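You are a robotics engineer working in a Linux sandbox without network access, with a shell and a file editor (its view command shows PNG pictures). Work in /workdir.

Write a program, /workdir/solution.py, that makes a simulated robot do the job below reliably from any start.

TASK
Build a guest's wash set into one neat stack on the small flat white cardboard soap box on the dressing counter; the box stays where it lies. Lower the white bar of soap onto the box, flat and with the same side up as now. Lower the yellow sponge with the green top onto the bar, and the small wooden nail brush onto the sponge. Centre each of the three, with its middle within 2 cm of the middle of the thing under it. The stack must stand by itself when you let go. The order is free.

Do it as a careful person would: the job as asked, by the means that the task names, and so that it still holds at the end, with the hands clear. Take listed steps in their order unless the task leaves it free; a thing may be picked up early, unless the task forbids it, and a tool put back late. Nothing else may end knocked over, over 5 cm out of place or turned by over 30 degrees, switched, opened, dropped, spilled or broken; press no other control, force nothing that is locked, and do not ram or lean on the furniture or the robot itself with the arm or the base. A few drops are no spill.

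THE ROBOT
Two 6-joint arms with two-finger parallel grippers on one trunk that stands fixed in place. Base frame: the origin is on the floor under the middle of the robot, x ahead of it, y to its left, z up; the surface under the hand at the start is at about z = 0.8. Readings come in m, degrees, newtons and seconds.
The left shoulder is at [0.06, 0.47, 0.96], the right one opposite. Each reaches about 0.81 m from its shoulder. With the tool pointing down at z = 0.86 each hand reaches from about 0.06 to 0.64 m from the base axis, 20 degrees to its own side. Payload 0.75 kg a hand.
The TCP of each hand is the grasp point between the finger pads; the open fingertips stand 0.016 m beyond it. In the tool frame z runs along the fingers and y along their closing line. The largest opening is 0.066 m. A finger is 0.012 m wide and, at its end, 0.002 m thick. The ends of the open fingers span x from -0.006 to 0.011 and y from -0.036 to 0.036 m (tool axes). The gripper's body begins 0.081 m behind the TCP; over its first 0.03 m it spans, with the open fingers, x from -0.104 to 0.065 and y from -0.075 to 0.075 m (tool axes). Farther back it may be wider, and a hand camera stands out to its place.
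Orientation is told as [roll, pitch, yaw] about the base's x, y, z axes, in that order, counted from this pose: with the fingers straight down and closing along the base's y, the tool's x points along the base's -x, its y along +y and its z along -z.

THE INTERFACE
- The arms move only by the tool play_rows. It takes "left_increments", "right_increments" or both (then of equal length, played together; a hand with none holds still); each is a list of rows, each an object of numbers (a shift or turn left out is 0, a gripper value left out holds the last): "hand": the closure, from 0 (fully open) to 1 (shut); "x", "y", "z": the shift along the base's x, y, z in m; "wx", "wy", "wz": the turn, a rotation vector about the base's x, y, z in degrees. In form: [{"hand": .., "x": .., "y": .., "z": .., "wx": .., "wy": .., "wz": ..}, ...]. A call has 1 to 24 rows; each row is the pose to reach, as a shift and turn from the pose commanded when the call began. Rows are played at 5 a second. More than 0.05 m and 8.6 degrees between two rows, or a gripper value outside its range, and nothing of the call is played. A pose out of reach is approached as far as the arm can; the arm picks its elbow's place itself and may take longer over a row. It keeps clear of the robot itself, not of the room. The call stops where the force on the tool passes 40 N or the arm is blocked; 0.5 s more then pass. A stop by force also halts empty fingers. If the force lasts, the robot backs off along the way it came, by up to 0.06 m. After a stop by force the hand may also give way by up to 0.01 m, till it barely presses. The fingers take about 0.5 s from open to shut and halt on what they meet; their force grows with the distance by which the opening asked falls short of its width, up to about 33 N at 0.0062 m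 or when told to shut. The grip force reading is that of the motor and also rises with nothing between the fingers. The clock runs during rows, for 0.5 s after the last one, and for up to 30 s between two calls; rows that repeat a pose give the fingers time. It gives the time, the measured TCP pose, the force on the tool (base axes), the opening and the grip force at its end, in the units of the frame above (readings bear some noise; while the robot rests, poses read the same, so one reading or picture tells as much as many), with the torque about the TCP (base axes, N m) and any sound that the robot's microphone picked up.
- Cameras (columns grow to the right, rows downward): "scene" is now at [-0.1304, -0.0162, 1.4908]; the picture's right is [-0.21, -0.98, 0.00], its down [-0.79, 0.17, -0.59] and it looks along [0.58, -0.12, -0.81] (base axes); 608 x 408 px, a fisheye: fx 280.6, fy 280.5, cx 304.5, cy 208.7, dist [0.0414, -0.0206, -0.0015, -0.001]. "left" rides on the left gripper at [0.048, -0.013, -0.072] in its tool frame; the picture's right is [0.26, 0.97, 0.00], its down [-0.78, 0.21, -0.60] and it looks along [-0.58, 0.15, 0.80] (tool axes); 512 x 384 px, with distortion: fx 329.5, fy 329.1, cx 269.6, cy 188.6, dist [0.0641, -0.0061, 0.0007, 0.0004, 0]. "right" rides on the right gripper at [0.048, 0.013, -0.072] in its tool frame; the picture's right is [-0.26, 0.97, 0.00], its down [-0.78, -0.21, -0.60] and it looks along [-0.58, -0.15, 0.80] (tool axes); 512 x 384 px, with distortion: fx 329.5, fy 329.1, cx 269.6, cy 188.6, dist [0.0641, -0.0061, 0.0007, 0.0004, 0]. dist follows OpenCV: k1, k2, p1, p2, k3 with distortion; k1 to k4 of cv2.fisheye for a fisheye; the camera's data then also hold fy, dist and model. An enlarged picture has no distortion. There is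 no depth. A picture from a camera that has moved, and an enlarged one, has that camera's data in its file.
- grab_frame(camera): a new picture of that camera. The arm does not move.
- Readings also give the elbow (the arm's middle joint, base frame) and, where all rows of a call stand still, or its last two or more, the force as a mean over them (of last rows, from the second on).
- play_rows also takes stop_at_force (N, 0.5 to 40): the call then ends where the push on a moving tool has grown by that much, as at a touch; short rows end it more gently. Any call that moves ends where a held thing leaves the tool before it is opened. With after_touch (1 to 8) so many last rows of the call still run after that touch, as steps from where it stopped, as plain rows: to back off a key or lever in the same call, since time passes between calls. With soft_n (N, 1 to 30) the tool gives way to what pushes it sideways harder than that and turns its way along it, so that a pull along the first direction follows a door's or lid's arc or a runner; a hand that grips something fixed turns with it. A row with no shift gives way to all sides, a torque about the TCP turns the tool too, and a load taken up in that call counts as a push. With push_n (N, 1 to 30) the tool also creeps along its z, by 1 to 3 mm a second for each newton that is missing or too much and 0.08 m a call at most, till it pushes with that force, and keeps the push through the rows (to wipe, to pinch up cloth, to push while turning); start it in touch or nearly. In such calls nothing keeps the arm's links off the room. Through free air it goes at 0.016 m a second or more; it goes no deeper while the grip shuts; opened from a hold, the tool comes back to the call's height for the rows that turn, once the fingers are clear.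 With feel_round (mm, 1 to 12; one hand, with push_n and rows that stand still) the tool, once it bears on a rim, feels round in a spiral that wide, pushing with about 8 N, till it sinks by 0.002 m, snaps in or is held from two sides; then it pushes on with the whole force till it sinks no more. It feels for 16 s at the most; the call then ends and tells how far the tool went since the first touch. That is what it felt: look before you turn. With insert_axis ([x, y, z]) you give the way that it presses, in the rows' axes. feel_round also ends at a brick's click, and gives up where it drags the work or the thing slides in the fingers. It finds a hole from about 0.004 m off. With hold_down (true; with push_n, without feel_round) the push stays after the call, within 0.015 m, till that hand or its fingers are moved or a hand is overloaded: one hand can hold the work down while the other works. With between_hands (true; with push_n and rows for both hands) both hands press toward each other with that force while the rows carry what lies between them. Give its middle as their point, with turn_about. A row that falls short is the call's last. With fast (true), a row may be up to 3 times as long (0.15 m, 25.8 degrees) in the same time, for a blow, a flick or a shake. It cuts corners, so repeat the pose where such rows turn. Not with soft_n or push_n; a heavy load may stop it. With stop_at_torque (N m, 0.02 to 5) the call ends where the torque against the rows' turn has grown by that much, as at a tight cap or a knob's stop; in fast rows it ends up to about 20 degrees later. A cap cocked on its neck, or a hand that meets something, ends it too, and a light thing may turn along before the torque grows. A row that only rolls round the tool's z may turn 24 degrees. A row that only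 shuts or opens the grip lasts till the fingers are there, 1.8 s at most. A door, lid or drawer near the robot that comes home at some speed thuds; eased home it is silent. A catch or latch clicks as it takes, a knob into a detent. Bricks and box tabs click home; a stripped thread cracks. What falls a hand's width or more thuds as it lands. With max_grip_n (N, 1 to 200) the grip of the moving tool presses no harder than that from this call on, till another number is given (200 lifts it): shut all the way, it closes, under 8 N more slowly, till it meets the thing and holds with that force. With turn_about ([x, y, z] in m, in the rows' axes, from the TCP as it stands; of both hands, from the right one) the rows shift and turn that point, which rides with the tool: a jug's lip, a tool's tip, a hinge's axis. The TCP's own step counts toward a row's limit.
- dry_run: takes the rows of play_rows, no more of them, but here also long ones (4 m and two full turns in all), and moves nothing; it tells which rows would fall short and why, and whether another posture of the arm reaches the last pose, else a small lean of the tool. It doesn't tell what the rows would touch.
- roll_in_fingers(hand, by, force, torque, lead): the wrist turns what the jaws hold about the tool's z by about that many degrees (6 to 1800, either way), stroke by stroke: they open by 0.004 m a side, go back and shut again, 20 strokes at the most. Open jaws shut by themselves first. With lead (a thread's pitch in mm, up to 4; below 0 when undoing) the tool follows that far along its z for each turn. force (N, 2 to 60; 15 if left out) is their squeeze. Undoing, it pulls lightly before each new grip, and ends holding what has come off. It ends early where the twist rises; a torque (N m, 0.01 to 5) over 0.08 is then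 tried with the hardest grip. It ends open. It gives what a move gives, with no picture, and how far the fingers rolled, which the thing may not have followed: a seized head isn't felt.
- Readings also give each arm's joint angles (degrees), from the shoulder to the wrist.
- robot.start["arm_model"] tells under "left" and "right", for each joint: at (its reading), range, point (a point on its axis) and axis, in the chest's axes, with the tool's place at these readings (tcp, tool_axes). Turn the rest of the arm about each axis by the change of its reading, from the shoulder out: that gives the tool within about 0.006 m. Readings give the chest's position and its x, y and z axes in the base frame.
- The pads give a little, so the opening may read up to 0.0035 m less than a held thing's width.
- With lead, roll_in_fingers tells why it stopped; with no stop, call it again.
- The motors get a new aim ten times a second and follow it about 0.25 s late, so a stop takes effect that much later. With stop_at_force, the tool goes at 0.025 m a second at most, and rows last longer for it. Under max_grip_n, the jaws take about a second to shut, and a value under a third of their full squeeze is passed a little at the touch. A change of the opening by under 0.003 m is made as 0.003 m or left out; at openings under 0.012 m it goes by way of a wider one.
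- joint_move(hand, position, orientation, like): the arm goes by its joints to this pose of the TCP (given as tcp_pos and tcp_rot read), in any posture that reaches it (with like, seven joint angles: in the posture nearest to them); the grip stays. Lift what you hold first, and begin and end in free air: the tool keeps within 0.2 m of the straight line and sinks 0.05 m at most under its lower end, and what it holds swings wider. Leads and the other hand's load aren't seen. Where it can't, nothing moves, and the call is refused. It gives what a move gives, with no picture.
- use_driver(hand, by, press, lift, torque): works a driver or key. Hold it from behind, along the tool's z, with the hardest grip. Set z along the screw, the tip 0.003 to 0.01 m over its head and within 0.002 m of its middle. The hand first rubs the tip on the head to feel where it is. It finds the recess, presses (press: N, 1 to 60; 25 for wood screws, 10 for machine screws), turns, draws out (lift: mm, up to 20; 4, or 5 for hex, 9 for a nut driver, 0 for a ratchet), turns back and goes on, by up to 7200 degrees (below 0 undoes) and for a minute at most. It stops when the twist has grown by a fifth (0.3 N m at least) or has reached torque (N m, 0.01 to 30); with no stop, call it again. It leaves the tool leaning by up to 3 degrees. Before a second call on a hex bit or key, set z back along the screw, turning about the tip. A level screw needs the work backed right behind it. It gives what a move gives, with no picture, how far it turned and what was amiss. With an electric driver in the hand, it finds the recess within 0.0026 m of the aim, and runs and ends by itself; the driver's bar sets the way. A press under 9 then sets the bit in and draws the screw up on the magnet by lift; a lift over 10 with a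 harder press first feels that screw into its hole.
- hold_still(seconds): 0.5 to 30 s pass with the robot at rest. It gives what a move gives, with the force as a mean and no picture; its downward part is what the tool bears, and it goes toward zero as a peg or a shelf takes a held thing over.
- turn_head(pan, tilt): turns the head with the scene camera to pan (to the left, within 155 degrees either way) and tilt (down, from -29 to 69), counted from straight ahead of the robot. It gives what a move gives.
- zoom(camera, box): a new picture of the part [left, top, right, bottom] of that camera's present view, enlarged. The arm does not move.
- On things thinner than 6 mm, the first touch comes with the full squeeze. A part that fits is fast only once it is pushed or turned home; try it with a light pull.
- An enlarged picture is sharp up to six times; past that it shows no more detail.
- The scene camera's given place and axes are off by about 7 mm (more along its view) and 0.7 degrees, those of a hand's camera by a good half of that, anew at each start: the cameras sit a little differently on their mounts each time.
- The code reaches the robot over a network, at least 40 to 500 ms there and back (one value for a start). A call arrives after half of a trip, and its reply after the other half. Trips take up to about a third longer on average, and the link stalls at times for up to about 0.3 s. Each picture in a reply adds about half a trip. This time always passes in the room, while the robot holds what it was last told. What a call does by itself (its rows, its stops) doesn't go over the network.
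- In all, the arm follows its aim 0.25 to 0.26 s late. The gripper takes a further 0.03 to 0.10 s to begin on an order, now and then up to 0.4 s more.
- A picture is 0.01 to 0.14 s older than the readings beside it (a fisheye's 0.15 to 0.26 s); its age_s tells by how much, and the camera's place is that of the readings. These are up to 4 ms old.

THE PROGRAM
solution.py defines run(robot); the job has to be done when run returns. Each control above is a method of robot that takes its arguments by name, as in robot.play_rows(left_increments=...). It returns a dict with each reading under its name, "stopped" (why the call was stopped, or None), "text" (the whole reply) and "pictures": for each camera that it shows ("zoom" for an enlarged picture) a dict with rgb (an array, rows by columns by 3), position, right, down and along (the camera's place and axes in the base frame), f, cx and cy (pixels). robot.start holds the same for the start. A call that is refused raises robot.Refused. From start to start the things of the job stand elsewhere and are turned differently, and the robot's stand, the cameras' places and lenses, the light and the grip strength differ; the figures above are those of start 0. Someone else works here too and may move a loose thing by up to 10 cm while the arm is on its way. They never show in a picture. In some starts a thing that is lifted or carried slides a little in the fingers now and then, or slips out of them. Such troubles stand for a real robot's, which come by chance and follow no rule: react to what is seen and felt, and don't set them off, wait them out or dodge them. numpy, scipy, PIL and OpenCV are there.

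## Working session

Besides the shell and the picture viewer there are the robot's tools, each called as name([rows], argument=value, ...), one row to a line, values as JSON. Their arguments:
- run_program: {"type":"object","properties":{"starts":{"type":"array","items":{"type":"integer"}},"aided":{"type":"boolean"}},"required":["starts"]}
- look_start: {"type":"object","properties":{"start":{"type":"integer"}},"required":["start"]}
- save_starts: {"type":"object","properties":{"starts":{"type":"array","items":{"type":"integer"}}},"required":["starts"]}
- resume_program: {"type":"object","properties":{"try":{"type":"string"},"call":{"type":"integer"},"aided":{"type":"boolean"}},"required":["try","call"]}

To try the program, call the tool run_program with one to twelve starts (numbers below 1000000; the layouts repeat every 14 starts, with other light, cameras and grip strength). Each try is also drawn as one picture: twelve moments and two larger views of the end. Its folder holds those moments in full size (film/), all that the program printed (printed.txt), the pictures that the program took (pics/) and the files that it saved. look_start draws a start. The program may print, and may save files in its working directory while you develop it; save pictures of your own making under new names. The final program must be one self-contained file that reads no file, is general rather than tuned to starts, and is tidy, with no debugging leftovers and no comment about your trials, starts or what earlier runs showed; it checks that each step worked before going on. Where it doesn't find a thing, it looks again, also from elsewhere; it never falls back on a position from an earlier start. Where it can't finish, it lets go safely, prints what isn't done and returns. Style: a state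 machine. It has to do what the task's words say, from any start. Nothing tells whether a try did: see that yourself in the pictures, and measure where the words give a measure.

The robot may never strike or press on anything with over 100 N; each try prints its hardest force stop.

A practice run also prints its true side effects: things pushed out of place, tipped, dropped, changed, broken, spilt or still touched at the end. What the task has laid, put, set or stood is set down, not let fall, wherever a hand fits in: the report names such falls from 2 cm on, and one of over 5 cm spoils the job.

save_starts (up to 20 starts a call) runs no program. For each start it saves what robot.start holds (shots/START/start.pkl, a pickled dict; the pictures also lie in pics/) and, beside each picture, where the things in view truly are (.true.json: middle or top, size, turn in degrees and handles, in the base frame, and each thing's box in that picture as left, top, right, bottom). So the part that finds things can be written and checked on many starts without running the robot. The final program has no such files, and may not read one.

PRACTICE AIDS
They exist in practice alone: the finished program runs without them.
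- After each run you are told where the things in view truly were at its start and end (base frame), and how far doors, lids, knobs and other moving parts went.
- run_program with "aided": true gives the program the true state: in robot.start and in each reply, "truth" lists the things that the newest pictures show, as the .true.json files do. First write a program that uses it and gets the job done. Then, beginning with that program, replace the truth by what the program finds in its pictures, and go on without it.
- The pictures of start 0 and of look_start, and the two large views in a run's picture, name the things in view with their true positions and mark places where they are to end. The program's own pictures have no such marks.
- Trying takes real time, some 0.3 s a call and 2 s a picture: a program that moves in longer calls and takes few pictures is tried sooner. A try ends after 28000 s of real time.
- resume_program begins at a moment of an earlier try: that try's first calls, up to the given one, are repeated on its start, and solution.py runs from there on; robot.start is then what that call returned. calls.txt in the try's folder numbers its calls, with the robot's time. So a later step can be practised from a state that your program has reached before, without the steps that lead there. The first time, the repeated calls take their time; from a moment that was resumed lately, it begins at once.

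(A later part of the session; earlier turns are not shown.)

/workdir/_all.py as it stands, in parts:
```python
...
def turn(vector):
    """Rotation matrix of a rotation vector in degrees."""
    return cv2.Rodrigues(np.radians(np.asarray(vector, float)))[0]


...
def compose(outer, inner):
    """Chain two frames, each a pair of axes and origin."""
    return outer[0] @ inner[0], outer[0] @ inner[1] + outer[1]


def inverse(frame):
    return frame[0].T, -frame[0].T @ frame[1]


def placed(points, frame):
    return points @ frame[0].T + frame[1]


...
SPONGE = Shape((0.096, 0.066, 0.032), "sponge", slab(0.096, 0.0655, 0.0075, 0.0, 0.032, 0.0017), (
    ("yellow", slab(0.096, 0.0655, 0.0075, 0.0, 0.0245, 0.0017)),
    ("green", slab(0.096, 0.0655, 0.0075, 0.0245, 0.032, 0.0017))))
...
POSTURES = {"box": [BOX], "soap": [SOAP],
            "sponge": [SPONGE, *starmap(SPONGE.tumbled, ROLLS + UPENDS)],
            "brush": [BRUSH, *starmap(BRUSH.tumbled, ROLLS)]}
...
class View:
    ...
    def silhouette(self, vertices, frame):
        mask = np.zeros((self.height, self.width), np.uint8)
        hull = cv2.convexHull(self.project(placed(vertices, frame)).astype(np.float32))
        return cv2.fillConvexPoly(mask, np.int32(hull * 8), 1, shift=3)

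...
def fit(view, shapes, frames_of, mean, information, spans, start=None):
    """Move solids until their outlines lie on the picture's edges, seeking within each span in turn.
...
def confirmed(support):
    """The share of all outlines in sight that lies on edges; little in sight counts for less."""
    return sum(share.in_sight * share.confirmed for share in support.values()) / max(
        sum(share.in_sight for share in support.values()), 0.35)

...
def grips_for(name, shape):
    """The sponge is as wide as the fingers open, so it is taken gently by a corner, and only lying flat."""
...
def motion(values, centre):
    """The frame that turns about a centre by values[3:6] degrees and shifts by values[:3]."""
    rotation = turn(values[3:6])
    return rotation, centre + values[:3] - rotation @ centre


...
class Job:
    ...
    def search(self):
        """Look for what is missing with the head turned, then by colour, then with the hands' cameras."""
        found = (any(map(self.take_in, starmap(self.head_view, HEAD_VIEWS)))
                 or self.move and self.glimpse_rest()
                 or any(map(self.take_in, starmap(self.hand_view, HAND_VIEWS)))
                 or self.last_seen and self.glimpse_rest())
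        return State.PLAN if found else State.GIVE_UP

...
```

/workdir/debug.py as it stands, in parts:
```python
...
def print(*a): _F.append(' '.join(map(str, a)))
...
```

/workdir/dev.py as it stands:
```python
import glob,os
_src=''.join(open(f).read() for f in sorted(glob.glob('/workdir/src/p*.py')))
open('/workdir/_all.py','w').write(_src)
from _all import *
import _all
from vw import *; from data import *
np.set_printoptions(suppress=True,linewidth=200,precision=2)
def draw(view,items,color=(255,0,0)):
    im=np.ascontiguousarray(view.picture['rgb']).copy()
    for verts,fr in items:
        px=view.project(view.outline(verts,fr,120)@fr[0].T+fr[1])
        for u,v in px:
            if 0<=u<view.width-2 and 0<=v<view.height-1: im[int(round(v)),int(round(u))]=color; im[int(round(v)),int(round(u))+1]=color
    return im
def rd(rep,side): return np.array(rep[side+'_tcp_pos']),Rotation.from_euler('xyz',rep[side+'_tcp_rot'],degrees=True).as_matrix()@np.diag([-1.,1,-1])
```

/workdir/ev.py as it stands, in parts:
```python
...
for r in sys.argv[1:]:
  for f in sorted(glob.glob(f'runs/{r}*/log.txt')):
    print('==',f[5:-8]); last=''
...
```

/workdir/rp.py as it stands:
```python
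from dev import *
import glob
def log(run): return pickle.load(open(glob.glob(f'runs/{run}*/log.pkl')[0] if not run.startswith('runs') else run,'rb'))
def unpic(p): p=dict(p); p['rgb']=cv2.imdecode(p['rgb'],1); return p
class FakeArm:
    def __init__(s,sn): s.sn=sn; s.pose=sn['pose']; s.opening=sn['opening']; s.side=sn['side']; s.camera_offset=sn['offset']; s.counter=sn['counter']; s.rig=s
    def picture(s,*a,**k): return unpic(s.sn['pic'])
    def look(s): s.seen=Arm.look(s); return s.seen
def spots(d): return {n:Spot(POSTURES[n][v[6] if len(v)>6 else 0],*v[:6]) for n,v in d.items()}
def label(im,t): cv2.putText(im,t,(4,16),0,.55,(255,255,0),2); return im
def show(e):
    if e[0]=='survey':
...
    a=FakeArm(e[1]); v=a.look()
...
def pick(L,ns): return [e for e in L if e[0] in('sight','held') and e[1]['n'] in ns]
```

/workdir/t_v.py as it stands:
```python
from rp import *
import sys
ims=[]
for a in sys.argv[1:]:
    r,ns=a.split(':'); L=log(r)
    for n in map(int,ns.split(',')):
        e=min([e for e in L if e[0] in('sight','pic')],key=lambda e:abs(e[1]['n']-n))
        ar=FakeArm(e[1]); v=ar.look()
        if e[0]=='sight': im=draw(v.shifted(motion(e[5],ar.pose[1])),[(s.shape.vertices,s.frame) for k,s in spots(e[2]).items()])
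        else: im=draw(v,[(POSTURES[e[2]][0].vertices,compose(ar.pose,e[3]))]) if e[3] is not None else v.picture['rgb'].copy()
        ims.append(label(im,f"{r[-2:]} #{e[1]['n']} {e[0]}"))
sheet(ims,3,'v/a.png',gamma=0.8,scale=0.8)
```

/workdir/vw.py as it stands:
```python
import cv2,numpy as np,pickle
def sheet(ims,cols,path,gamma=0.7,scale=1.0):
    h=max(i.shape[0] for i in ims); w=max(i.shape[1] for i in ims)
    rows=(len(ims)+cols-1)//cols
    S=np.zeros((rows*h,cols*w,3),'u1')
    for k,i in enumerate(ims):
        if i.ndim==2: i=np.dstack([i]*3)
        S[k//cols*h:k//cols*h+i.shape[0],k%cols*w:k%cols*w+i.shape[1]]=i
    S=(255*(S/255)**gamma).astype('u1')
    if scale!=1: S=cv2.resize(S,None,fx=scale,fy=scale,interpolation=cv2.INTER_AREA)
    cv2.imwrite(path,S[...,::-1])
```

```bash
cd /workdir && cat t_j.py; cat > t_tr.py <<'E'
from rp import *
import sys
r,a,b=sys.argv[1],int(sys.argv[2]),int(sys.argv[3]); side=sys.argv[4]
for e in log(r):
    if e[0]=='call' and a<=e[1]<=b:
        R=e[4]; T=e[6]
        print(e[1],e[2][:5],R['clock'],np.round(np.array(R[side+'_tcp_pos'])*1e3).astype(int),np.round(R[side+'_tcp_rot']).astype(int),'w',round(R[side+'_gripper_width']*1e3,1),' '.join(f"{n[:3]}({c[0]*1e3:.0f},{c[1]*1e3:.0f},{c[2]*1e3:.0f},y{y:.0f},t{t})" for n,(c,y,t) in T.items() if n in sys.argv[5:]), R.get('sound') or '')
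E
python t_tr.py 023 259 290 left soap sponge; ls runs/023_start37 runs/023_start37/film
```

```text
from rp import *
import sys
L=log(sys.argv[1]); side=sys.argv[4]
for e in L:
    if e[0]=='call' and int(sys.argv[2])<=e[1]<=int(sys.argv[3]) and e[2]!='grab_frame':
        r=e[4]; print(e[1],np.round(np.array(r[side+'_tcp_pos'])*1e3,1),np.round(e[5][side][1]*1e3,1),r[side+'_tcp_rot'],r[side+'_joint angles'],r[side+'_ft_force'],r[side+'_moment'])
259 play_ 583.0 [385 276 824] [ -2  15 -42] w 65.9 soa(410,72,849,y11,t0) spo(361,308,816,y94,t+0) 
260 grab_ 583.0 [385 276 824] [ -2  15 -42] w 65.9 soa(410,72,849,y11,t0) spo(361,308,816,y94,t+0) 
261 play_ 586.9 [385 276 823] [ -2  15 -42] w 40.5 soa(410,72,849,y11,t0) spo(361,309,816,y92,t+1) 
262 play_ 588.1 [385 276 823] [ -2  15 -42] w 40.5 soa(410,72,849,y11,t0) spo(361,309,816,y92,t+1) 
263 play_ 589.3 [386 276 826] [ -2  15 -42] w 40.5 soa(410,72,849,y11,t0) spo(361,309,817,y91,t+2) 
264 play_ 590.5 [385 277 833] [ -2  15 -42] w 40.5 soa(410,72,849,y11,t0) spo(361,309,824,y92,t+3) 
265 play_ 591.7 [386 276 843] [ -2  14 -42] w 40.5 soa(410,72,849,y11,t0) spo(362,309,833,y92,t+4) 
266 play_ 595.9 [441 107 944] [ 0 16 55] w 35.9 soa(410,72,849,y11,t0) spo(417,95,908,y146,t+36) 
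267 play_ 597.1 [444 104 930] [ 0 16 55] w 33.1 soa(410,72,849,y12,t0) spo(419,92,899,y146,t+34) 
268 play_ 599.1 [443 102 913] [ 1 16 56] w 28.9 soa(408,69,849,y15,t0) spo(411,91,891,y169,t+30) 
269 play_ 600.1 [442 102 909] [ 1 16 56] w 29.1 soa(441,14,815,y8,t0) spo(412,79,881,y155,t+35) 
270 play_ 601.1 [442 102 906] [ 1 16 55] w 29.1 soa(441,14,815,y8,t0) spo(412,78,879,y164,t+34) 
271 play_ 602.1 [443 100 904] [ 1 16 55] w 29.1 soa(441,14,815,y8,t0) spo(413,77,878,y164,t+34) 
272 play_ 603.1 [445 101 903] [ 1 16 55] w 29.1 soa(441,14,815,y8,t0) spo(414,78,877,y165,t+34) 
273 play_ 604.1 [444 101 901] [ 1 16 55] w 29.1 soa(441,14,815,y8,t0) spo(413,78,876,y164,t+32) 
274 play_ 605.1 [444 101 899] [ 1 16 56] w 29.1 soa(441,14,815,y8,t0) spo(413,78,875,y-3,t+32) 
275 play_ 606.1 [444 102 899] [ 2 16 56] w 29.1 soa(441,14,815,y8,t0) spo(413,78,875,y-3,t+32) 
276 play_ 607.2 [443 102 897] [ 2 16 56] w 29.1 soa(441,14,815,y8,t0) spo(412,78,874,y166,t+31) 
277 play_ 608.1 [443 102 892] [ 2 16 56] w 29.1 soa(441,14,815,y8,t0) spo(410,76,872,y2,t+28) 
278 play_ 609.2 [443 101 891] [ 2 16 56] w 29.1 soa(441,14,815,y8,t0) spo(410,75,872,y3,t+26) 
279 play_ 610.2 [444 101 890] [ 2 16 56] w 29.1 soa(441,14,815,y8,t0) spo(410,74,871,y2,t+26) 
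280 play_ 614.8 [444 101 889] [ 2 16 56] w 65.9 soa(441,14,815,y8,t0) spo(418,75,850,y-2,t+0) 
281 play_ 616.1 [443 100 890] [ 2 16 56] w 65.9 soa(441,14,815,y8,t0) spo(418,75,850,y-2,t+0) 
282 play_ 617.3 [443 100 890] [ 2 16 56] w 65.9 soa(441,14,815,y8,t0) spo(418,75,850,y-2,t+0) 
283 play_ 618.5 [443 101 890] [ 2 16 56] w 65.9 soa(441,14,815,y8,t0) spo(418,75,850,y-2,t+0) 
284 play_ 619.8 [444 100 895] [ 1 16 55] w 65.9 soa(441,14,815,y8,t0) spo(418,75,850,y-2,t+0) 
285 play_ 621.0 [444 100 903] [ 0 16 55] w 65.9 soa(441,14,815,y8,t0) spo(418,75,850,y-2,t+0) 
286 play_ 622.2 [444 101 915] [ 0 16 55] w 65.9 soa(441,14,815,y8,t0) spo(418,75,850,y-2,t+0) 
287 play_ 623.6 [444 102 926] [-1 16 55] w 65.9 soa(441,14,815,y8,t0) spo(418,75,850,y-2,t+0) 
288 play_ 627.8 [ 311  405 1030] [ 1  1 80] w 65.9 soa(441,14,815,y8,t0) spo(418,75,850,y-2,t+0) 
289 play_ 628.8 [ 301  424 1036] [ 1  0 81] w 65.9 soa(441,14,815,y8,t0) spo(418,75,850,y-2,t+0) 
290 turn_ 629.9 [ 300  424 1036] [ 1  0 81] w 65.9 soa(441,14,815,y8,t0) spo(418,75,850,y-2,t+0) 
runs/023_start37:
calls.txt
film
film.png
log.pkl
log.txt
pics
printed.txt
solution.py

runs/023_start37/film:
00_0s.png
01_48s.png
02_88s.png
03_138s.png
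04_197s.png
05_311s.png
06_431s.png
07_628s.png
08_744s.png
09_917s.png
10_1077s.png
11_1289s.png
```

```bash
cd /workdir && ls runs | tr '\n' ' '; for f in runs/01[4-9]*/log.txt runs/02[0]*/log.txt; do awk -v f=$f '/^ MOVE/{m=$2} /hand carry/{print f, m, $0}' $f; done | sed 's/runs\///; s/\/log.txt//; s/ \+/ /g; s/hand carry//' | awk '{print}' | python -c "
import sys,re
rows=[l.strip() for l in sys.stdin]
import collections
c=collections.Counter()
for l in rows:
    name=l.split()[1]; v=[float(x) for x in re.search(r'\[(.*?)\]',l)[1].split()]
    c[name]+=1
    if max(map(abs,v))>3.5: print(l)
print(c)"
```

```text
002_start0 003_start0 004_start0 005_start3 006_start1 006_start2 006_start23 006_start25 006_start26 006_start27 006_start4 006_start5 006_start6 006_start7 007_start7 008_start3 008_start5 008_start6 008_start7 009_start5 009_start6 010_start3 010_start5 010_start6 011_start3 011_start5 012_start3 012_start5 012_start6 012_start7 013_start3 013_start5 013_start6 013_start7 014_start5 014_start6 015_start0 016_start28 016_start29 016_start30 016_start31 017_start32 017_start33 017_start34 017_start35 017_start36 017_start37 017_start38 017_start39 018_start31 018_start34 018_start36 018_start39 019_start35 019_start36 019_start39 020_start28 020_start32 020_start33 020_start35 020_start37 020_start39 021_start25 021_start26 021_start35 022_start39 023_start37 016_start28 soap  #60 [-0.9 -8.3 8.6] yaw 1 tilt 4 w 0.0532
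016_start28 sponge  #133 [ 3.5 -5.3 9.1] yaw 3 tilt +7 w 0.0378
016_start28 brush  #259 [ 3.1 -3.9 10.6] yaw 0 tilt 2 w 0.035
016_start29 soap  #59 [ 2.3 -7.4 6.8] yaw -3 tilt 5 w 0.0535
016_start29 sponge  #127 [ 0.5 6.6 -2.9] yaw -3 tilt +3 w 0.037
016_start29 brush  #178 [ -9.6 -10. -5.1] yaw 1 tilt 2 w 0.035
016_start29 brush  #247 [-3. -3.8 0.4] yaw 1 tilt 2 w 0.035
016_start30 brush  #46 [-3.7 -0.1 2. ] yaw 0 tilt 4 w 0.035
016_start30 soap  #97 [-3.9 0.1 1.2] yaw 0 tilt 3 w 0.0527
016_start30 sponge  #254 [-3.7 -3.1 0.9] yaw 2 tilt +3 w 0.0394
016_start31 soap  #43 [-8.3 -4.9 -1.1] yaw 0 tilt 2 w 0.0533
016_start31 sponge  #202 [ 2.2 0.5 -8.6] yaw 2 tilt +3 w 0.0382
016_start31 sponge  #269 [5.7 3.1 0.1] yaw -10 tilt +3 w 0.0302
016_start31 brush  #318 [5.2 6.9 4.4] yaw 0 tilt 1 w 0.0349
016_start31 brush  #396 [ 3. 6. -6.7] yaw -2 tilt 3 w 0.0349
017_start32 brush  #207 [-6.8 3.4 12.6] yaw 0 tilt 2 w 0.0349
017_start32 brush  #283 [ 1.8 -4. -3. ] yaw 2 tilt 2 w 0.0349
017_start34 soap  #85 [ 6.6 -4.6 -4.2] yaw 3 tilt 12 w 0.0534
017_start34 soap  #164 [ 3.8 -1.7 -4.6] yaw 2 tilt 11 w 0.053
017_start34 sponge  #275 [ 0.7 -4.3 0.9] yaw -4 tilt +1 w 0.036
017_start34 brush  #344 [-6.9 -4. 16.7] yaw 3 tilt 6 w 0.0343
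017_start35 sponge  #128 [ 1. -1.3 3.6] yaw -3 tilt +2 w 0.0392
017_start36 soap  #43 [-8.6 0.9 7.9] yaw 3 tilt 9 w 0.053
017_start36 sponge  #386 [ 6.2 -0.6 0.6] yaw 0 tilt +1 w 0.0228
017_start37 soap  #40 [ 6.7 -0.1 -1.5] yaw 0 tilt 3 w 0.0534
017_start37 soap  #120 [-11.6 2. 9. ] yaw 1 tilt 5 w 0.053
017_start38 soap  #49 [-18.2 -10.1 -4.6] yaw 1 tilt 4 w 0.0528
017_start39 brush  #41 [ 0.4 -7. 6.3] yaw -1 tilt 2 w 0.035
017_start39 soap  #110 [ 1.4 -1.1 4.3] yaw 1 tilt 8 w 0.053
017_start39 sponge  #176 [ 8.9 -0. 4.4] yaw 0 tilt +7 w 0.0224
017_start39 brush  #241 [5.8 2.9 0.1] yaw -1 tilt 2 w 0.035
020_start33 soap  #41 [ 3.6 -3.3 -1.5] yaw 2 tilt 8 w 0.0529
020_start37 soap  #64 [ 2. -3.8 -1.8] yaw 0 tilt 3 w 0.054
020_start37 soap  #152 [-5.4 -0. 1. ] yaw 2 tilt 17 w 0.053
Counter({'soap': 26, 'brush': 19, 'sponge': 13})
```

```bash
cd /workdir && grep -n "" runs/022_start39/log.txt | sed -n '5,32p' | cut -c1-200; grep -n "MOVE brush\|APPROACH:\|SHOVE:" runs/022_start39/log.txt | head -20 | cut -c1-150
```

```text
5: SURVEY #12 t 79.7
6:   seen box(464,124,800,y171,p0) soap(395,-20,800,y1,p0) sponge(353,147,800,y1,p0) brush(473,31,800,y26,p2) | true soap(399,-25,815,y0,t0) box(465,119,817,y172,t0) sponge(353,139,816,y180,t+0) brush
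7:   stack 
8: PLAN #14 t 81.4
9: MOVE brush-p2 right 0 28 c10 (473,31,800,y-154) (325,-115,800,y90)
10: APPROACH #14 t 81.4
11:   #19 brush [0.77] t [-9.7 12.7 -0.7] w [ 0.4  1.8 -1.7] z 901
12:   #21 brush [0.84] t [-8.9 12.7 -1.9] w [ 0.3  2.1 -1.8] z 879
13:   #23 brush [0.82] t [-7.2 11.3 -2.8] w [ 0.3  2.6 -2.2] z 863
14:   #25 brush [0.83] t [-7.5 11.8 -2.7] w [ 0.3  2.6 -2.5] z 857
15:   #27 brush [0.8] t [-7.5 11.8 -2.7] w [ 0.3  2.6 -2.5] z 856
16:   #29 brush [0.78] t [-7.2 11.6 -2.5] w [ 0.3  2.6 -2.5] z 858
17:   #31 brush [0.74] t [-7.3 11.7 -2.5] w [ 0.3  2.6 -2.6] z 854
18:   #33 brush [0.76] t [-6.7 11.4 -2.6] w [ 0.3  2.6 -2.6] z 847
19:   #35 brush [0.78] t [-6.7 11.  -2.9] w [ 0.3  2.6 -2.6] z 844
20:   #37 brush [0.81] t [-6.7 11.3 -3. ] w [ 0.3  2.6 -2.6] z 844
21:   #39 brush [0.77] t [-6.6 11.2 -3.1] w [ 0.3  2.6 -2.7] z 844
22:   #41 brush [0.32] t [-6.6 11.2 -3.1] w [ 0.3  2.6 -2.7] z 842
23:APPROACH: the brush has moved
24: RECOVER #41 t 116.5
25: RETREAT #52 t 132.0
26: SURVEY #54 t 138.6
27:   seen box(464,124,800,y171,p0) soap(395,-20,800,y0,p0) sponge(353,147,800,y1,p0) brush(474,30,800,y27,p2) | true soap(399,-25,815,y0,t0) box(465,119,817,y172,t0) sponge(353,139,816,y180,t+0) brus
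28:   stack 
29: PLAN #56 t 139.9
30: MOVE soap left 0 28 c3 (395,-20,800,y-180) (464,124,834,y171)
31: AIM #56 t 139.9
32:   #59 box [0.98, 0.98, 0.72] t [-3.5 -7.3  0.1] w [ 2.  -2.7 -2.8] z 914
9: MOVE brush-p2 right 0 28 c10 (473,31,800,y-154) (325,-115,800,y90)
23:APPROACH: the brush has moved
94: MOVE brush-p2 right 0 35 c9 (473,29,800,y-153) (385,-10,800,y165)
108:APPROACH: the hand does not settle over the brush
115: MOVE brush-SHOVE-p2 right 180 35 c12 (474,29,800,y27) (527,57,800,y27)
123: MOVE brush-p2 left 0 35 c28 (510,49,800,y-158) (461,125,896,y170)
132:APPROACH: the left hand fell short
139: MOVE brush-p2 left 0 35 c29 (510,49,800,y-158) (461,125,896,y170)
160:APPROACH: the hand does not settle over the brush
170: MOVE brush-SHOVE-p2 left 90 35 c70 (516,45,800,y21) (494,101,800,y21)
172:SHOVE: the fingers do not get down behind the brush
179: MOVE brush-SHOVE-p2 left 90 35 c71 (516,45,800,y21) (494,101,800,y21)
181:SHOVE: the fingers do not get down behind the brush
188: MOVE brush-SHOVE-p2 left 90 35 c72 (516,45,800,y21) (494,101,800,y21)
190:SHOVE: the fingers do not get down behind the brush
197: MOVE brush-SHOVE-p2 left 90 35 c74 (516,45,800,y21) (495,101,800,y21)
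199:SHOVE: the fingers do not get down behind the brush
206: MOVE brush-SHOVE-p2 left 360 20 c74 (516,45,800,y21) (422,9,800,y21)
208:SHOVE: the left hand fell short
218: MOVE brush-SHOVE-p2 right 360 10 c76 (516,45,800,y21) (441,16,800,y21)
```

```bash
cd /workdir && python t_v.py 022:19,25,33,39,41 && python t_tr.py 022 17 42 right brush | grep play; python t_j.py 022 24 41 right | cut -c1-170
```

```text
17 play_ 93.8 [456 -92 919] [  1  24 169] w 54.1 bru(479,24,817,y27,t77) 
18 play_ 96.0 [475  28 901] [   1   28 -154] w 54.1 bru(479,24,817,y27,t77) 
20 play_ 97.9 [482  18 879] [   2   27 -151] w 54.1 bru(479,24,817,y27,t77) 
22 play_ 100.0 [489  21 863] [   2   32 -151] w 54.1 bru(479,24,817,y27,t77) 
24 play_ 101.8 [480  17 857] [   2   29 -150] w 54.1 bru(479,24,817,y27,t77) 
26 play_ 103.5 [479  18 856] [   2   29 -150] w 54.1 bru(479,24,817,y27,t77) 
28 play_ 105.3 [480  21 858] [   2   30 -150] w 54.1 bru(479,24,817,y27,t77) 
30 play_ 107.1 [479  19 854] [   2   29 -150] w 54.1 bru(479,24,817,y27,t77) 
32 play_ 109.0 [481  21 847] [   2   30 -150] w 54.1 bru(479,24,817,y27,t77) 
34 play_ 110.8 [480  21 844] [   1   29 -151] w 54.1 bru(479,24,818,y27,t77) 
36 play_ 112.5 [480  21 844] [   2   29 -150] w 54.1 bru(479,24,817,y27,t77) 
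38 play_ 114.2 [480  21 844] [   2   29 -150] w 54.1 bru(479,24,818,y27,t77) 
40 play_ 116.5 [478  27 842] [   1   30 -150] w 54.6 bru(477,27,820,y27,t63) 
42 play_ 118.3 [477  27 842] [   1   30 -150] w 54.4 bru(477,27,820,y27,t61) 
24 [480.5  17.3 856.8] [491.5  23.4 879.2] [2.3, 28.9, -150.4] [53.3, 49.6, 0.0, 55.3, -17.5, 50.4, -147.5] [8.9, 10.3, -0.7] [0.21, -0.25, 0.15]
26 [479.4  17.6 856.4] [480.2  20.1 874. ] [2.2, 28.7, -150.3] [53.3, 49.6, 0.0, 55.4, -17.2, 50.4, -147.8] [4.1, 4.7, 0.2] [-0.15, 0.0, -0.07]
28 [480.5  21.3 857.7] [480.2  22.3 874.5] [1.6, 29.6, -149.8] [53.3, 49.6, 0.0, 55.4, -16.9, 49.2, -148.3] [6.4, 9.0, 2.8] [-0.14, 0.18, -0.04]
30 [479.4  18.9 854. ] [481.3  24.4 871.4] [1.9, 29.1, -149.8] [53.4, 49.6, 0.0, 56.0, -17.1, 49.2, -148.0] [-10.0, -14.2, 0.9] [0.09, -0.05, 0.01]
32 [481.   21.2 846.6] [481.2  22.9 865.3] [1.7, 29.6, -149.9] [53.3, 50.5, 0.0, 56.0, -17.5, 47.9, -147.6] [-3.1, -3.4, 4.5] [-0.24, 0.29, -0.11]
34 [480.2  21.  844.3] [482.2  23.8 853.7] [1.3, 29.4, -150.7] [53.4, 50.7, 0.0, 56.0, -17.4, 47.9, -146.9] [-6.4, -7.1, 4.7] [-0.06, -0.01, -0.06]
36 [480.4  21.  844.2] [481.   22.7 847.4] [1.6, 29.3, -150.4] [53.4, 50.9, 0.0, 55.6, -17.3, 48.2, -147.2] [-13.2, -19.0, 5.0] [0.44, -0.12, 0.08]
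38 [480.4  21.1 844.1] [480.5  22.1 844.1] [1.6, 29.3, -150.3] [53.4, 50.9, 0.0, 55.6, -17.4, 48.3, -147.2] [-1.9, -3.7, 9.5] [0.01, 0.34, -0.2]
40 [477.7  26.6 842.4] [479.8  21.2 840.8] [1.4, 29.7, -149.8] [53.8, 51.2, 0.0, 55.5, -17.4, 47.5, -147.2] [-4.3, -2.8, 12.4] [0.13, 0.44, -0.12]
```

View /workdir/v/a.png

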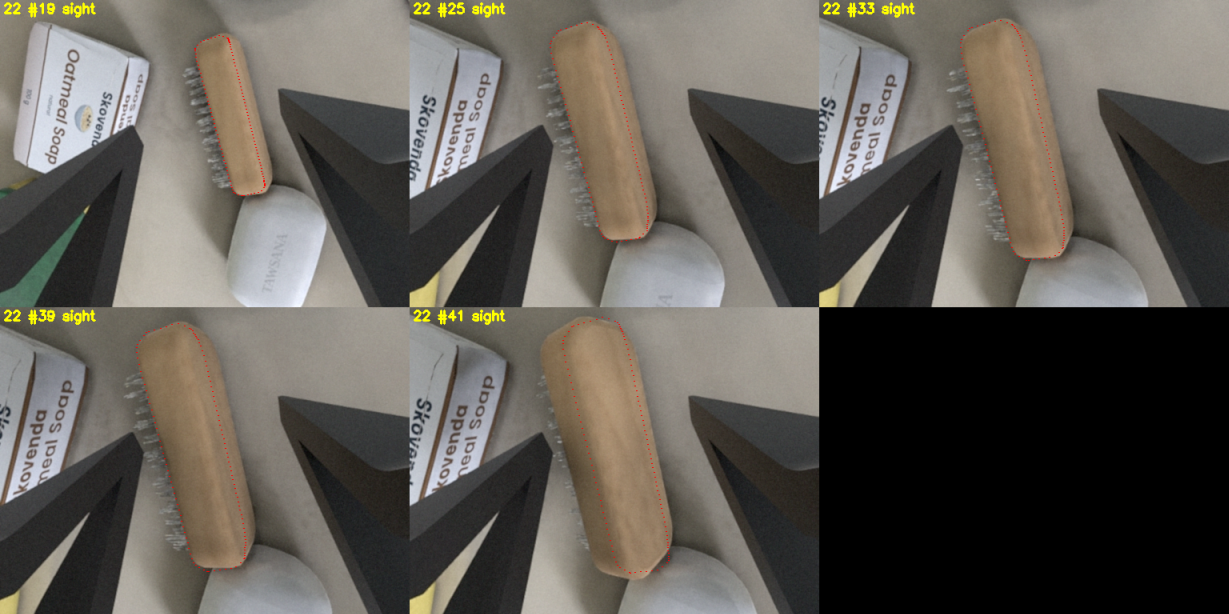

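```bash
cd /workdir && cat rp.py | head -60; cat ed.py; cat > t_seat.py <<'E'
from rp import *
import sys,glob
for f in sorted(glob.glob('runs/01[67]*/log.pkl')):
    L=log(f.split('/')[1]); out=[]
    for e in L:
        if e[0]=='pic' and e[3] is not None:
            ar=FakeArm(e[1]); v=ar.look(); sh=POSTURES[e[2]][0]
            reg=(v.silhouette(sh.vertices,compose(ar.pose,e[3]))>0)&(v.hidden==0)
            out.append(f"{e[2][:3] if e[4]=='grasp' else '>'} {v.maps[sh.colour][reg].mean():.2f}"+(f"(w{ar.opening*1e3:.0f})" if e[2]=='sponge' or ar.opening<0.03 else ''))
    print(f[5:-8],' '.join(out))
E
python t_seat.py
```

```text
from dev import *
import glob
def log(run): return pickle.load(open(glob.glob(f'runs/{run}*/log.pkl')[0] if not run.startswith('runs') else run,'rb'))
def unpic(p): p=dict(p); p['rgb']=cv2.imdecode(p['rgb'],1); return p
class FakeArm:
    def __init__(s,sn): s.sn=sn; s.pose=sn['pose']; s.opening=sn['opening']; s.side=sn['side']; s.camera_offset=sn['offset']; s.counter=sn['counter']; s.rig=s
    def picture(s,*a,**k): return unpic(s.sn['pic'])
    def look(s): s.seen=Arm.look(s); return s.seen
def spots(d): return {n:Spot(POSTURES[n][v[6] if len(v)>6 else 0],*v[:6]) for n,v in d.items()}
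def label(im,t): cv2.putText(im,t,(4,16),0,.55,(255,255,0),2); return im
def show(e):
    if e[0]=='survey':
        v=View(unpic(e[1])); return draw(v,[(s.shape.vertices,s.frame) for n,s in spots(e[3]).items()])
    a=FakeArm(e[1]); v=a.look()
    if e[0]=='sight': return label(draw(v.shifted(motion(e[5],a.pose[1])),[(s.shape.vertices,s.frame) for n,s in spots(e[2]).items()]),f"#{e[1]['n']} {e[6]}")
    return label(draw(v,[(POSTURES[e[2]][0].vertices,compose(a.pose,e[4] or e[3]))]),f"#{e[1]['n']} held")
def pick(L,ns): return [e for e in L if e[0] in('sight','held') and e[1]['n'] in ns]
def sub(path, old, new, count=1):
    path='/workdir/src/'+{'1':'p1_base','2':'p2_vision','3':'p3_survey','4':'p4_plan','5':'p5_arm','6':'p6_job'}[str(path)]+'.py'
    s=open(path).read(); assert old in s, (path, old[:70]); open(path,'w').write(s.replace(old,new,count))
def block(path, start, end, new):
    path='/workdir/src/'+{'1':'p1_base','2':'p2_vision','3':'p3_survey','4':'p4_plan','5':'p5_arm','6':'p6_job'}[str(path)]+'.py'
    s=open(path).read(); a=s.index(start); b=s.index(end,a+1) if end else len(s); open(path,'w').write(s[:a]+new+s[b:])
016_start28 soa 0.98 > 0.98 spo 0.93(w38) > 0.91(w38) bru 0.92 bru 0.89 > 0.94
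016_start29 soa 0.95 > 0.96 spo 0.93(w37) > 0.93(w37) bru 0.91 > 0.89 bru 0.89 > 0.90
016_start30 bru 0.90 > 0.92 soa 0.95 > 0.96 soa 0.95 > 0.95 spo 0.92(w39) > 0.94(w39) bru 0.89 > 0.69
016_start31 soa 0.94 > 0.96 soa 0.96 > 0.96 spo 0.94(w38) > 0.95(w38) spo 0.86(w30) > 0.87(w30) bru 0.88 > 0.85 bru 0.95 > 0.78
017_start32 soa 0.93 > 0.94 spo 0.97(w38) > 0.96(w38) bru 0.82 > 0.86 bru 0.61 > 0.84
017_start33 soa 0.88 > 0.91 soa 0.92 > 0.91
017_start34 soa 0.96 soa 0.95 > 0.94 soa 0.95 > 0.94 spo 0.92(w36) > 0.92(w36) bru 0.74 > 0.72
017_start35 soa 0.95 > 0.93 spo 0.98(w39) > 0.99(w39) bru 0.89 > 0.80
017_start36 soa 0.92 > 0.76 soa 0.92 > 0.95 spo 0.94(w38) spo 0.82(w23) > 0.81(w23) bru 0.70 > 0.90 bru 0.75 > 0.77
017_start37 soa 0.95 > 0.97 soa 0.92 > 0.78 spo 0.96(w38) > 0.96(w38) bru 0.92 > 0.88
017_start38 soa 0.92 > 0.89 bru 0.94 > 0.97 soa 0.86 > 0.88 soa 0.92 > 0.93 spo 0.96(w38) > 0.94(w38) bru 0.97 > 0.88
017_start39 bru 0.88 > 0.76 soa 0.91 > 0.85 spo 0.80(w23) > 0.77(w22) bru 0.83 > 0.88
```

```bash
cd /workdir && ls runs/023_start37/pics | wc -l; ls runs/023_start37/pics | sed -n '150,175p' | tr '\n' ' '; sed -n '484,492p' runs/023_start37/calls.txt | cut -c1-150; cat dev.py | head -40
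```

```text
170
851_zoom.png 898_left.json 898_left.png 902_zoom.json 902_zoom.png 907_left.json 907_left.png 919_zoom.json 919_zoom.png 923_left.json 923_left.png 933_zoom.json 933_zoom.png 937_right.json 937_right.png 949_zoom.json 949_zoom.png 953_left.json 953_left.png 963_zoom.json 963_zoom.png 484 588.1 s play_rows
485 589.3 s play_rows
486 590.5 s play_rows
487 591.7 s play_rows
488 595.9 s play_rows
489 597.1 s play_rows
490 599.1 s play_rows
491 600.1 s play_rows
492 601.1 s play_rows
import glob,os
_src=''.join(open(f).read() for f in sorted(glob.glob('/workdir/src/p*.py')))
open('/workdir/_all.py','w').write(_src)
from _all import *
import _all
from vw import *; from data import *
np.set_printoptions(suppress=True,linewidth=200,precision=2)
def draw(view,items,color=(255,0,0)):
    im=np.ascontiguousarray(view.picture['rgb']).copy()
    for verts,fr in items:
        px=view.project(view.outline(verts,fr,120)@fr[0].T+fr[1])
        for u,v in px:
            if 0<=u<view.width-2 and 0<=v<view.height-1: im[int(round(v)),int(round(u))]=color; im[int(round(v)),int(round(u))+1]=color
    return im
def rd(rep,side): return np.array(rep[side+'_tcp_pos']),Rotation.from_euler('xyz',rep[side+'_tcp_rot'],degrees=True).as_matrix()@np.diag([-1.,1,-1])
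```

```bash
cd /workdir && cat > t_seat2.py <<'E'
from rp import *
L=log('017_start35')
e=[e for e in L if e[0]=='pic' and e[2]=='sponge'][0]
ar=FakeArm(e[1]); v=ar.look()
for g in grips_for('sponge',SPONGE)[::2]:
    held=inverse(g.frame)
    reg=(v.silhouette(SPONGE.vertices,compose(ar.pose,held))>0)&(v.hidden==0)
    out=[]
    for a in (-45,-30,-20,-10,10,20,30,45):
        h=compose((turn([0,a,0]),np.zeros(3)),held); fr=compose(ar.pose,h)
        m=v.silhouette(SPONGE.vertices,fr)>0
        low=placed(SPONGE.vertices,fr)[:,2].min()-placed(SPONGE.vertices,compose(ar.pose,held))[:,2].min()
        out.append(f"{a}:{m[reg].mean():.2f}({low*1e3:.0f})")
    print(g.heading,out)
E
python t_seat2.py
```

```text
45 ['-45:0.71(-57)', '-30:0.86(-42)', '-20:0.93(-29)', '-10:0.96(-15)', '10:1.00(1)', '20:0.99(1)', '30:0.99(2)', '45:0.99(4)']
-45 ['-45:0.75(-56)', '-30:0.84(-41)', '-20:0.88(-29)', '-10:0.93(-14)', '10:1.00(1)', '20:0.99(0)', '30:0.99(1)', '45:0.99(3)']
```

```bash
cd /workdir && sed -i 's/{m\[reg\].mean():.2f}/{(m\&reg).sum()\/((m\&(v.hidden==0))|reg).sum():.2f}/' t_seat2.py && python t_seat2.py && cat > t_seat.py <<'E'
from rp import *
import sys,glob
for f in sorted(glob.glob('runs/01[678]*/log.pkl')):
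    L=log(f.split('/')[1]); out=[]
    for e in L:
        if e[0]=='pic' and e[3] is not None and e[2]=='sponge':
            ar=FakeArm(e[1]); v=ar.look(); m=v.maps['sponge']*(v.hidden==0)
            if e[4]=='grasp': m0=m
            else: out.append(f"{np.minimum(m,m0).sum()/np.maximum(m,m0).sum():.2f}")
    print(f[5:-8],' '.join(out),end='; ')
E
python t_seat.py
```

```text
45 ['-45:0.67(-57)', '-30:0.85(-42)', '-20:0.93(-29)', '-10:0.96(-15)', '10:0.96(1)', '20:0.91(1)', '30:0.86(2)', '45:0.78(4)']
-45 ['-45:0.69(-56)', '-30:0.82(-41)', '-20:0.87(-29)', '-10:0.93(-14)', '10:0.92(1)', '20:0.84(0)', '30:0.75(1)', '45:0.64(3)']
016_start28 0.97; 016_start29 0.98; 016_start30 0.97; 016_start31 0.96 0.98; 017_start32 1.00; 017_start33 ; 017_start34 1.00; 017_start35 0.97; 017_start36 0.99; 017_start37 0.99; 017_start38 0.98; 017_start39 0.94; 018_start31 0.86 0.80 0.82 0.88 0.75 0.91 0.76 0.71 0.81 0.86 0.82 0.83; 018_start34 0.73 0.74 0.73 0.73 0.77 0.79 0.73 0.80 0.77 0.68 0.86 0.79 0.72 0.83; 018_start36 0.90 0.85 0.75 0.86 0.66 0.90 0.89 0.79 0.71 0.86 0.85 0.90 0.89 0.81 0.64 0.86; 018_start39 0.80 0.81 0.83 0.82 0.76 0.87 0.76 0.73 0.85 0.97 0.87 0.86 0.77 0.87 0.85 0.73; 
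```

```bash
cd /workdir && cat > t_seat3.py <<'E'
from rp import *
import sys,glob
def refit(view,pose,held,name):
    sh=POSTURES[name][0]
    fo=lambda v:{name:compose(pose,compose(motion(v,np.zeros(3)),held))}
    v,_,s=fit(view,{name:sh},fo,np.zeros(6),np.diag(np.power([0.004,0.002,0.004,4,15,4],-2.0)),(24,14,8,5,3))
    fr=fo(v)[name]
    return v,confirmed(s),fr
for f in sorted(glob.glob('runs/01[678]*/log.pkl')):
    L=log(f.split('/')[1]); out=[]
    for e in L:
        if e[0]=='pic' and e[3] is not None and e[2]==sys.argv[1]:
            ar=FakeArm(e[1]); v=ar.look(); val,c,fr=refit(v,ar.pose,e[3],e[2])
            out.append(f"{val[4]:.0f}/{c:.1f}/{e[1]['truth'][e[2]][2]}")
    print(f[5:-8],' '.join(out[:16]))
E
python t_seat3.py sponge
```

```text
016_start28 -9/0.5/+7 -8/0.5/+7
016_start29 -4/0.5/+4 -3/0.7/+3
016_start30 -3/0.6/+3 -4/0.7/+3
016_start31 -6/0.5/+4 -5/0.5/+3 -2/0.3/+4 6/0.3/+3
017_start32 -3/0.8/+3 -2/0.7/+4
017_start33 
017_start34 -2/0.4/+1 -2/0.5/+1
017_start35 -2/0.8/+2 -1/0.8/+2
017_start36 -0/0.6/+3 4/0.6/+1 4/0.5/+1
017_start37 -1/0.7/+1 -2/0.6/+1
017_start38 -2/0.6/+2 -3/0.6/+4
017_start39 -1/0.5/+3 -2/0.3/+7
018_start31 -9/0.5/+4 -6/0.5/+4 2/0.5/+1 -7/0.6/+5 -17/0.8/+20 -4/0.5/+5 -2/0.5/+1 -5/0.5/+4 -13/0.6/+10 -4/0.7/+1 -14/0.5/+10 -2/0.5/+1
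018_start34 -8/0.7/+7 -11/0.6/+8 -8/0.7/+7 -5/0.7/+5 -13/0.8/+11 -20/0.6/+15 -4/0.7/+4 1/0.6/+1 -2/0.5/+2 -5/0.5/+3 1/0.4/+2 -1/0.5/+2 -6/0.6/+6 -3/0.5/+3
018_start36 0/0.5/+1 -0/0.6/+3 -4/0.7/+4 0/0.6/+3 -10/0.5/+20 3/0.5/+1 -2/0.7/+4 2/0.6/+1 -3/0.7/+3 -5/0.7/+5 -1/0.6/+3 -3/0.7/+3 3/0.5/+1 -4/0.6/+4 -10/0.7/+23 -6/0.6/+4
018_start39 -4/0.6/+3 4/0.4/+0 -16/0.8/+20 -2/0.6/+2 -1/0.6/+2 -5/0.7/+4 -3/0.7/+2 -6/0.6/+4 -1/0.5/+2 -2/0.6/+3 1/0.6/+3 -5/0.6/+2 -1/0.6/+2 1/0.6/+3 0/0.0/+20 -6/0.5/+4
```

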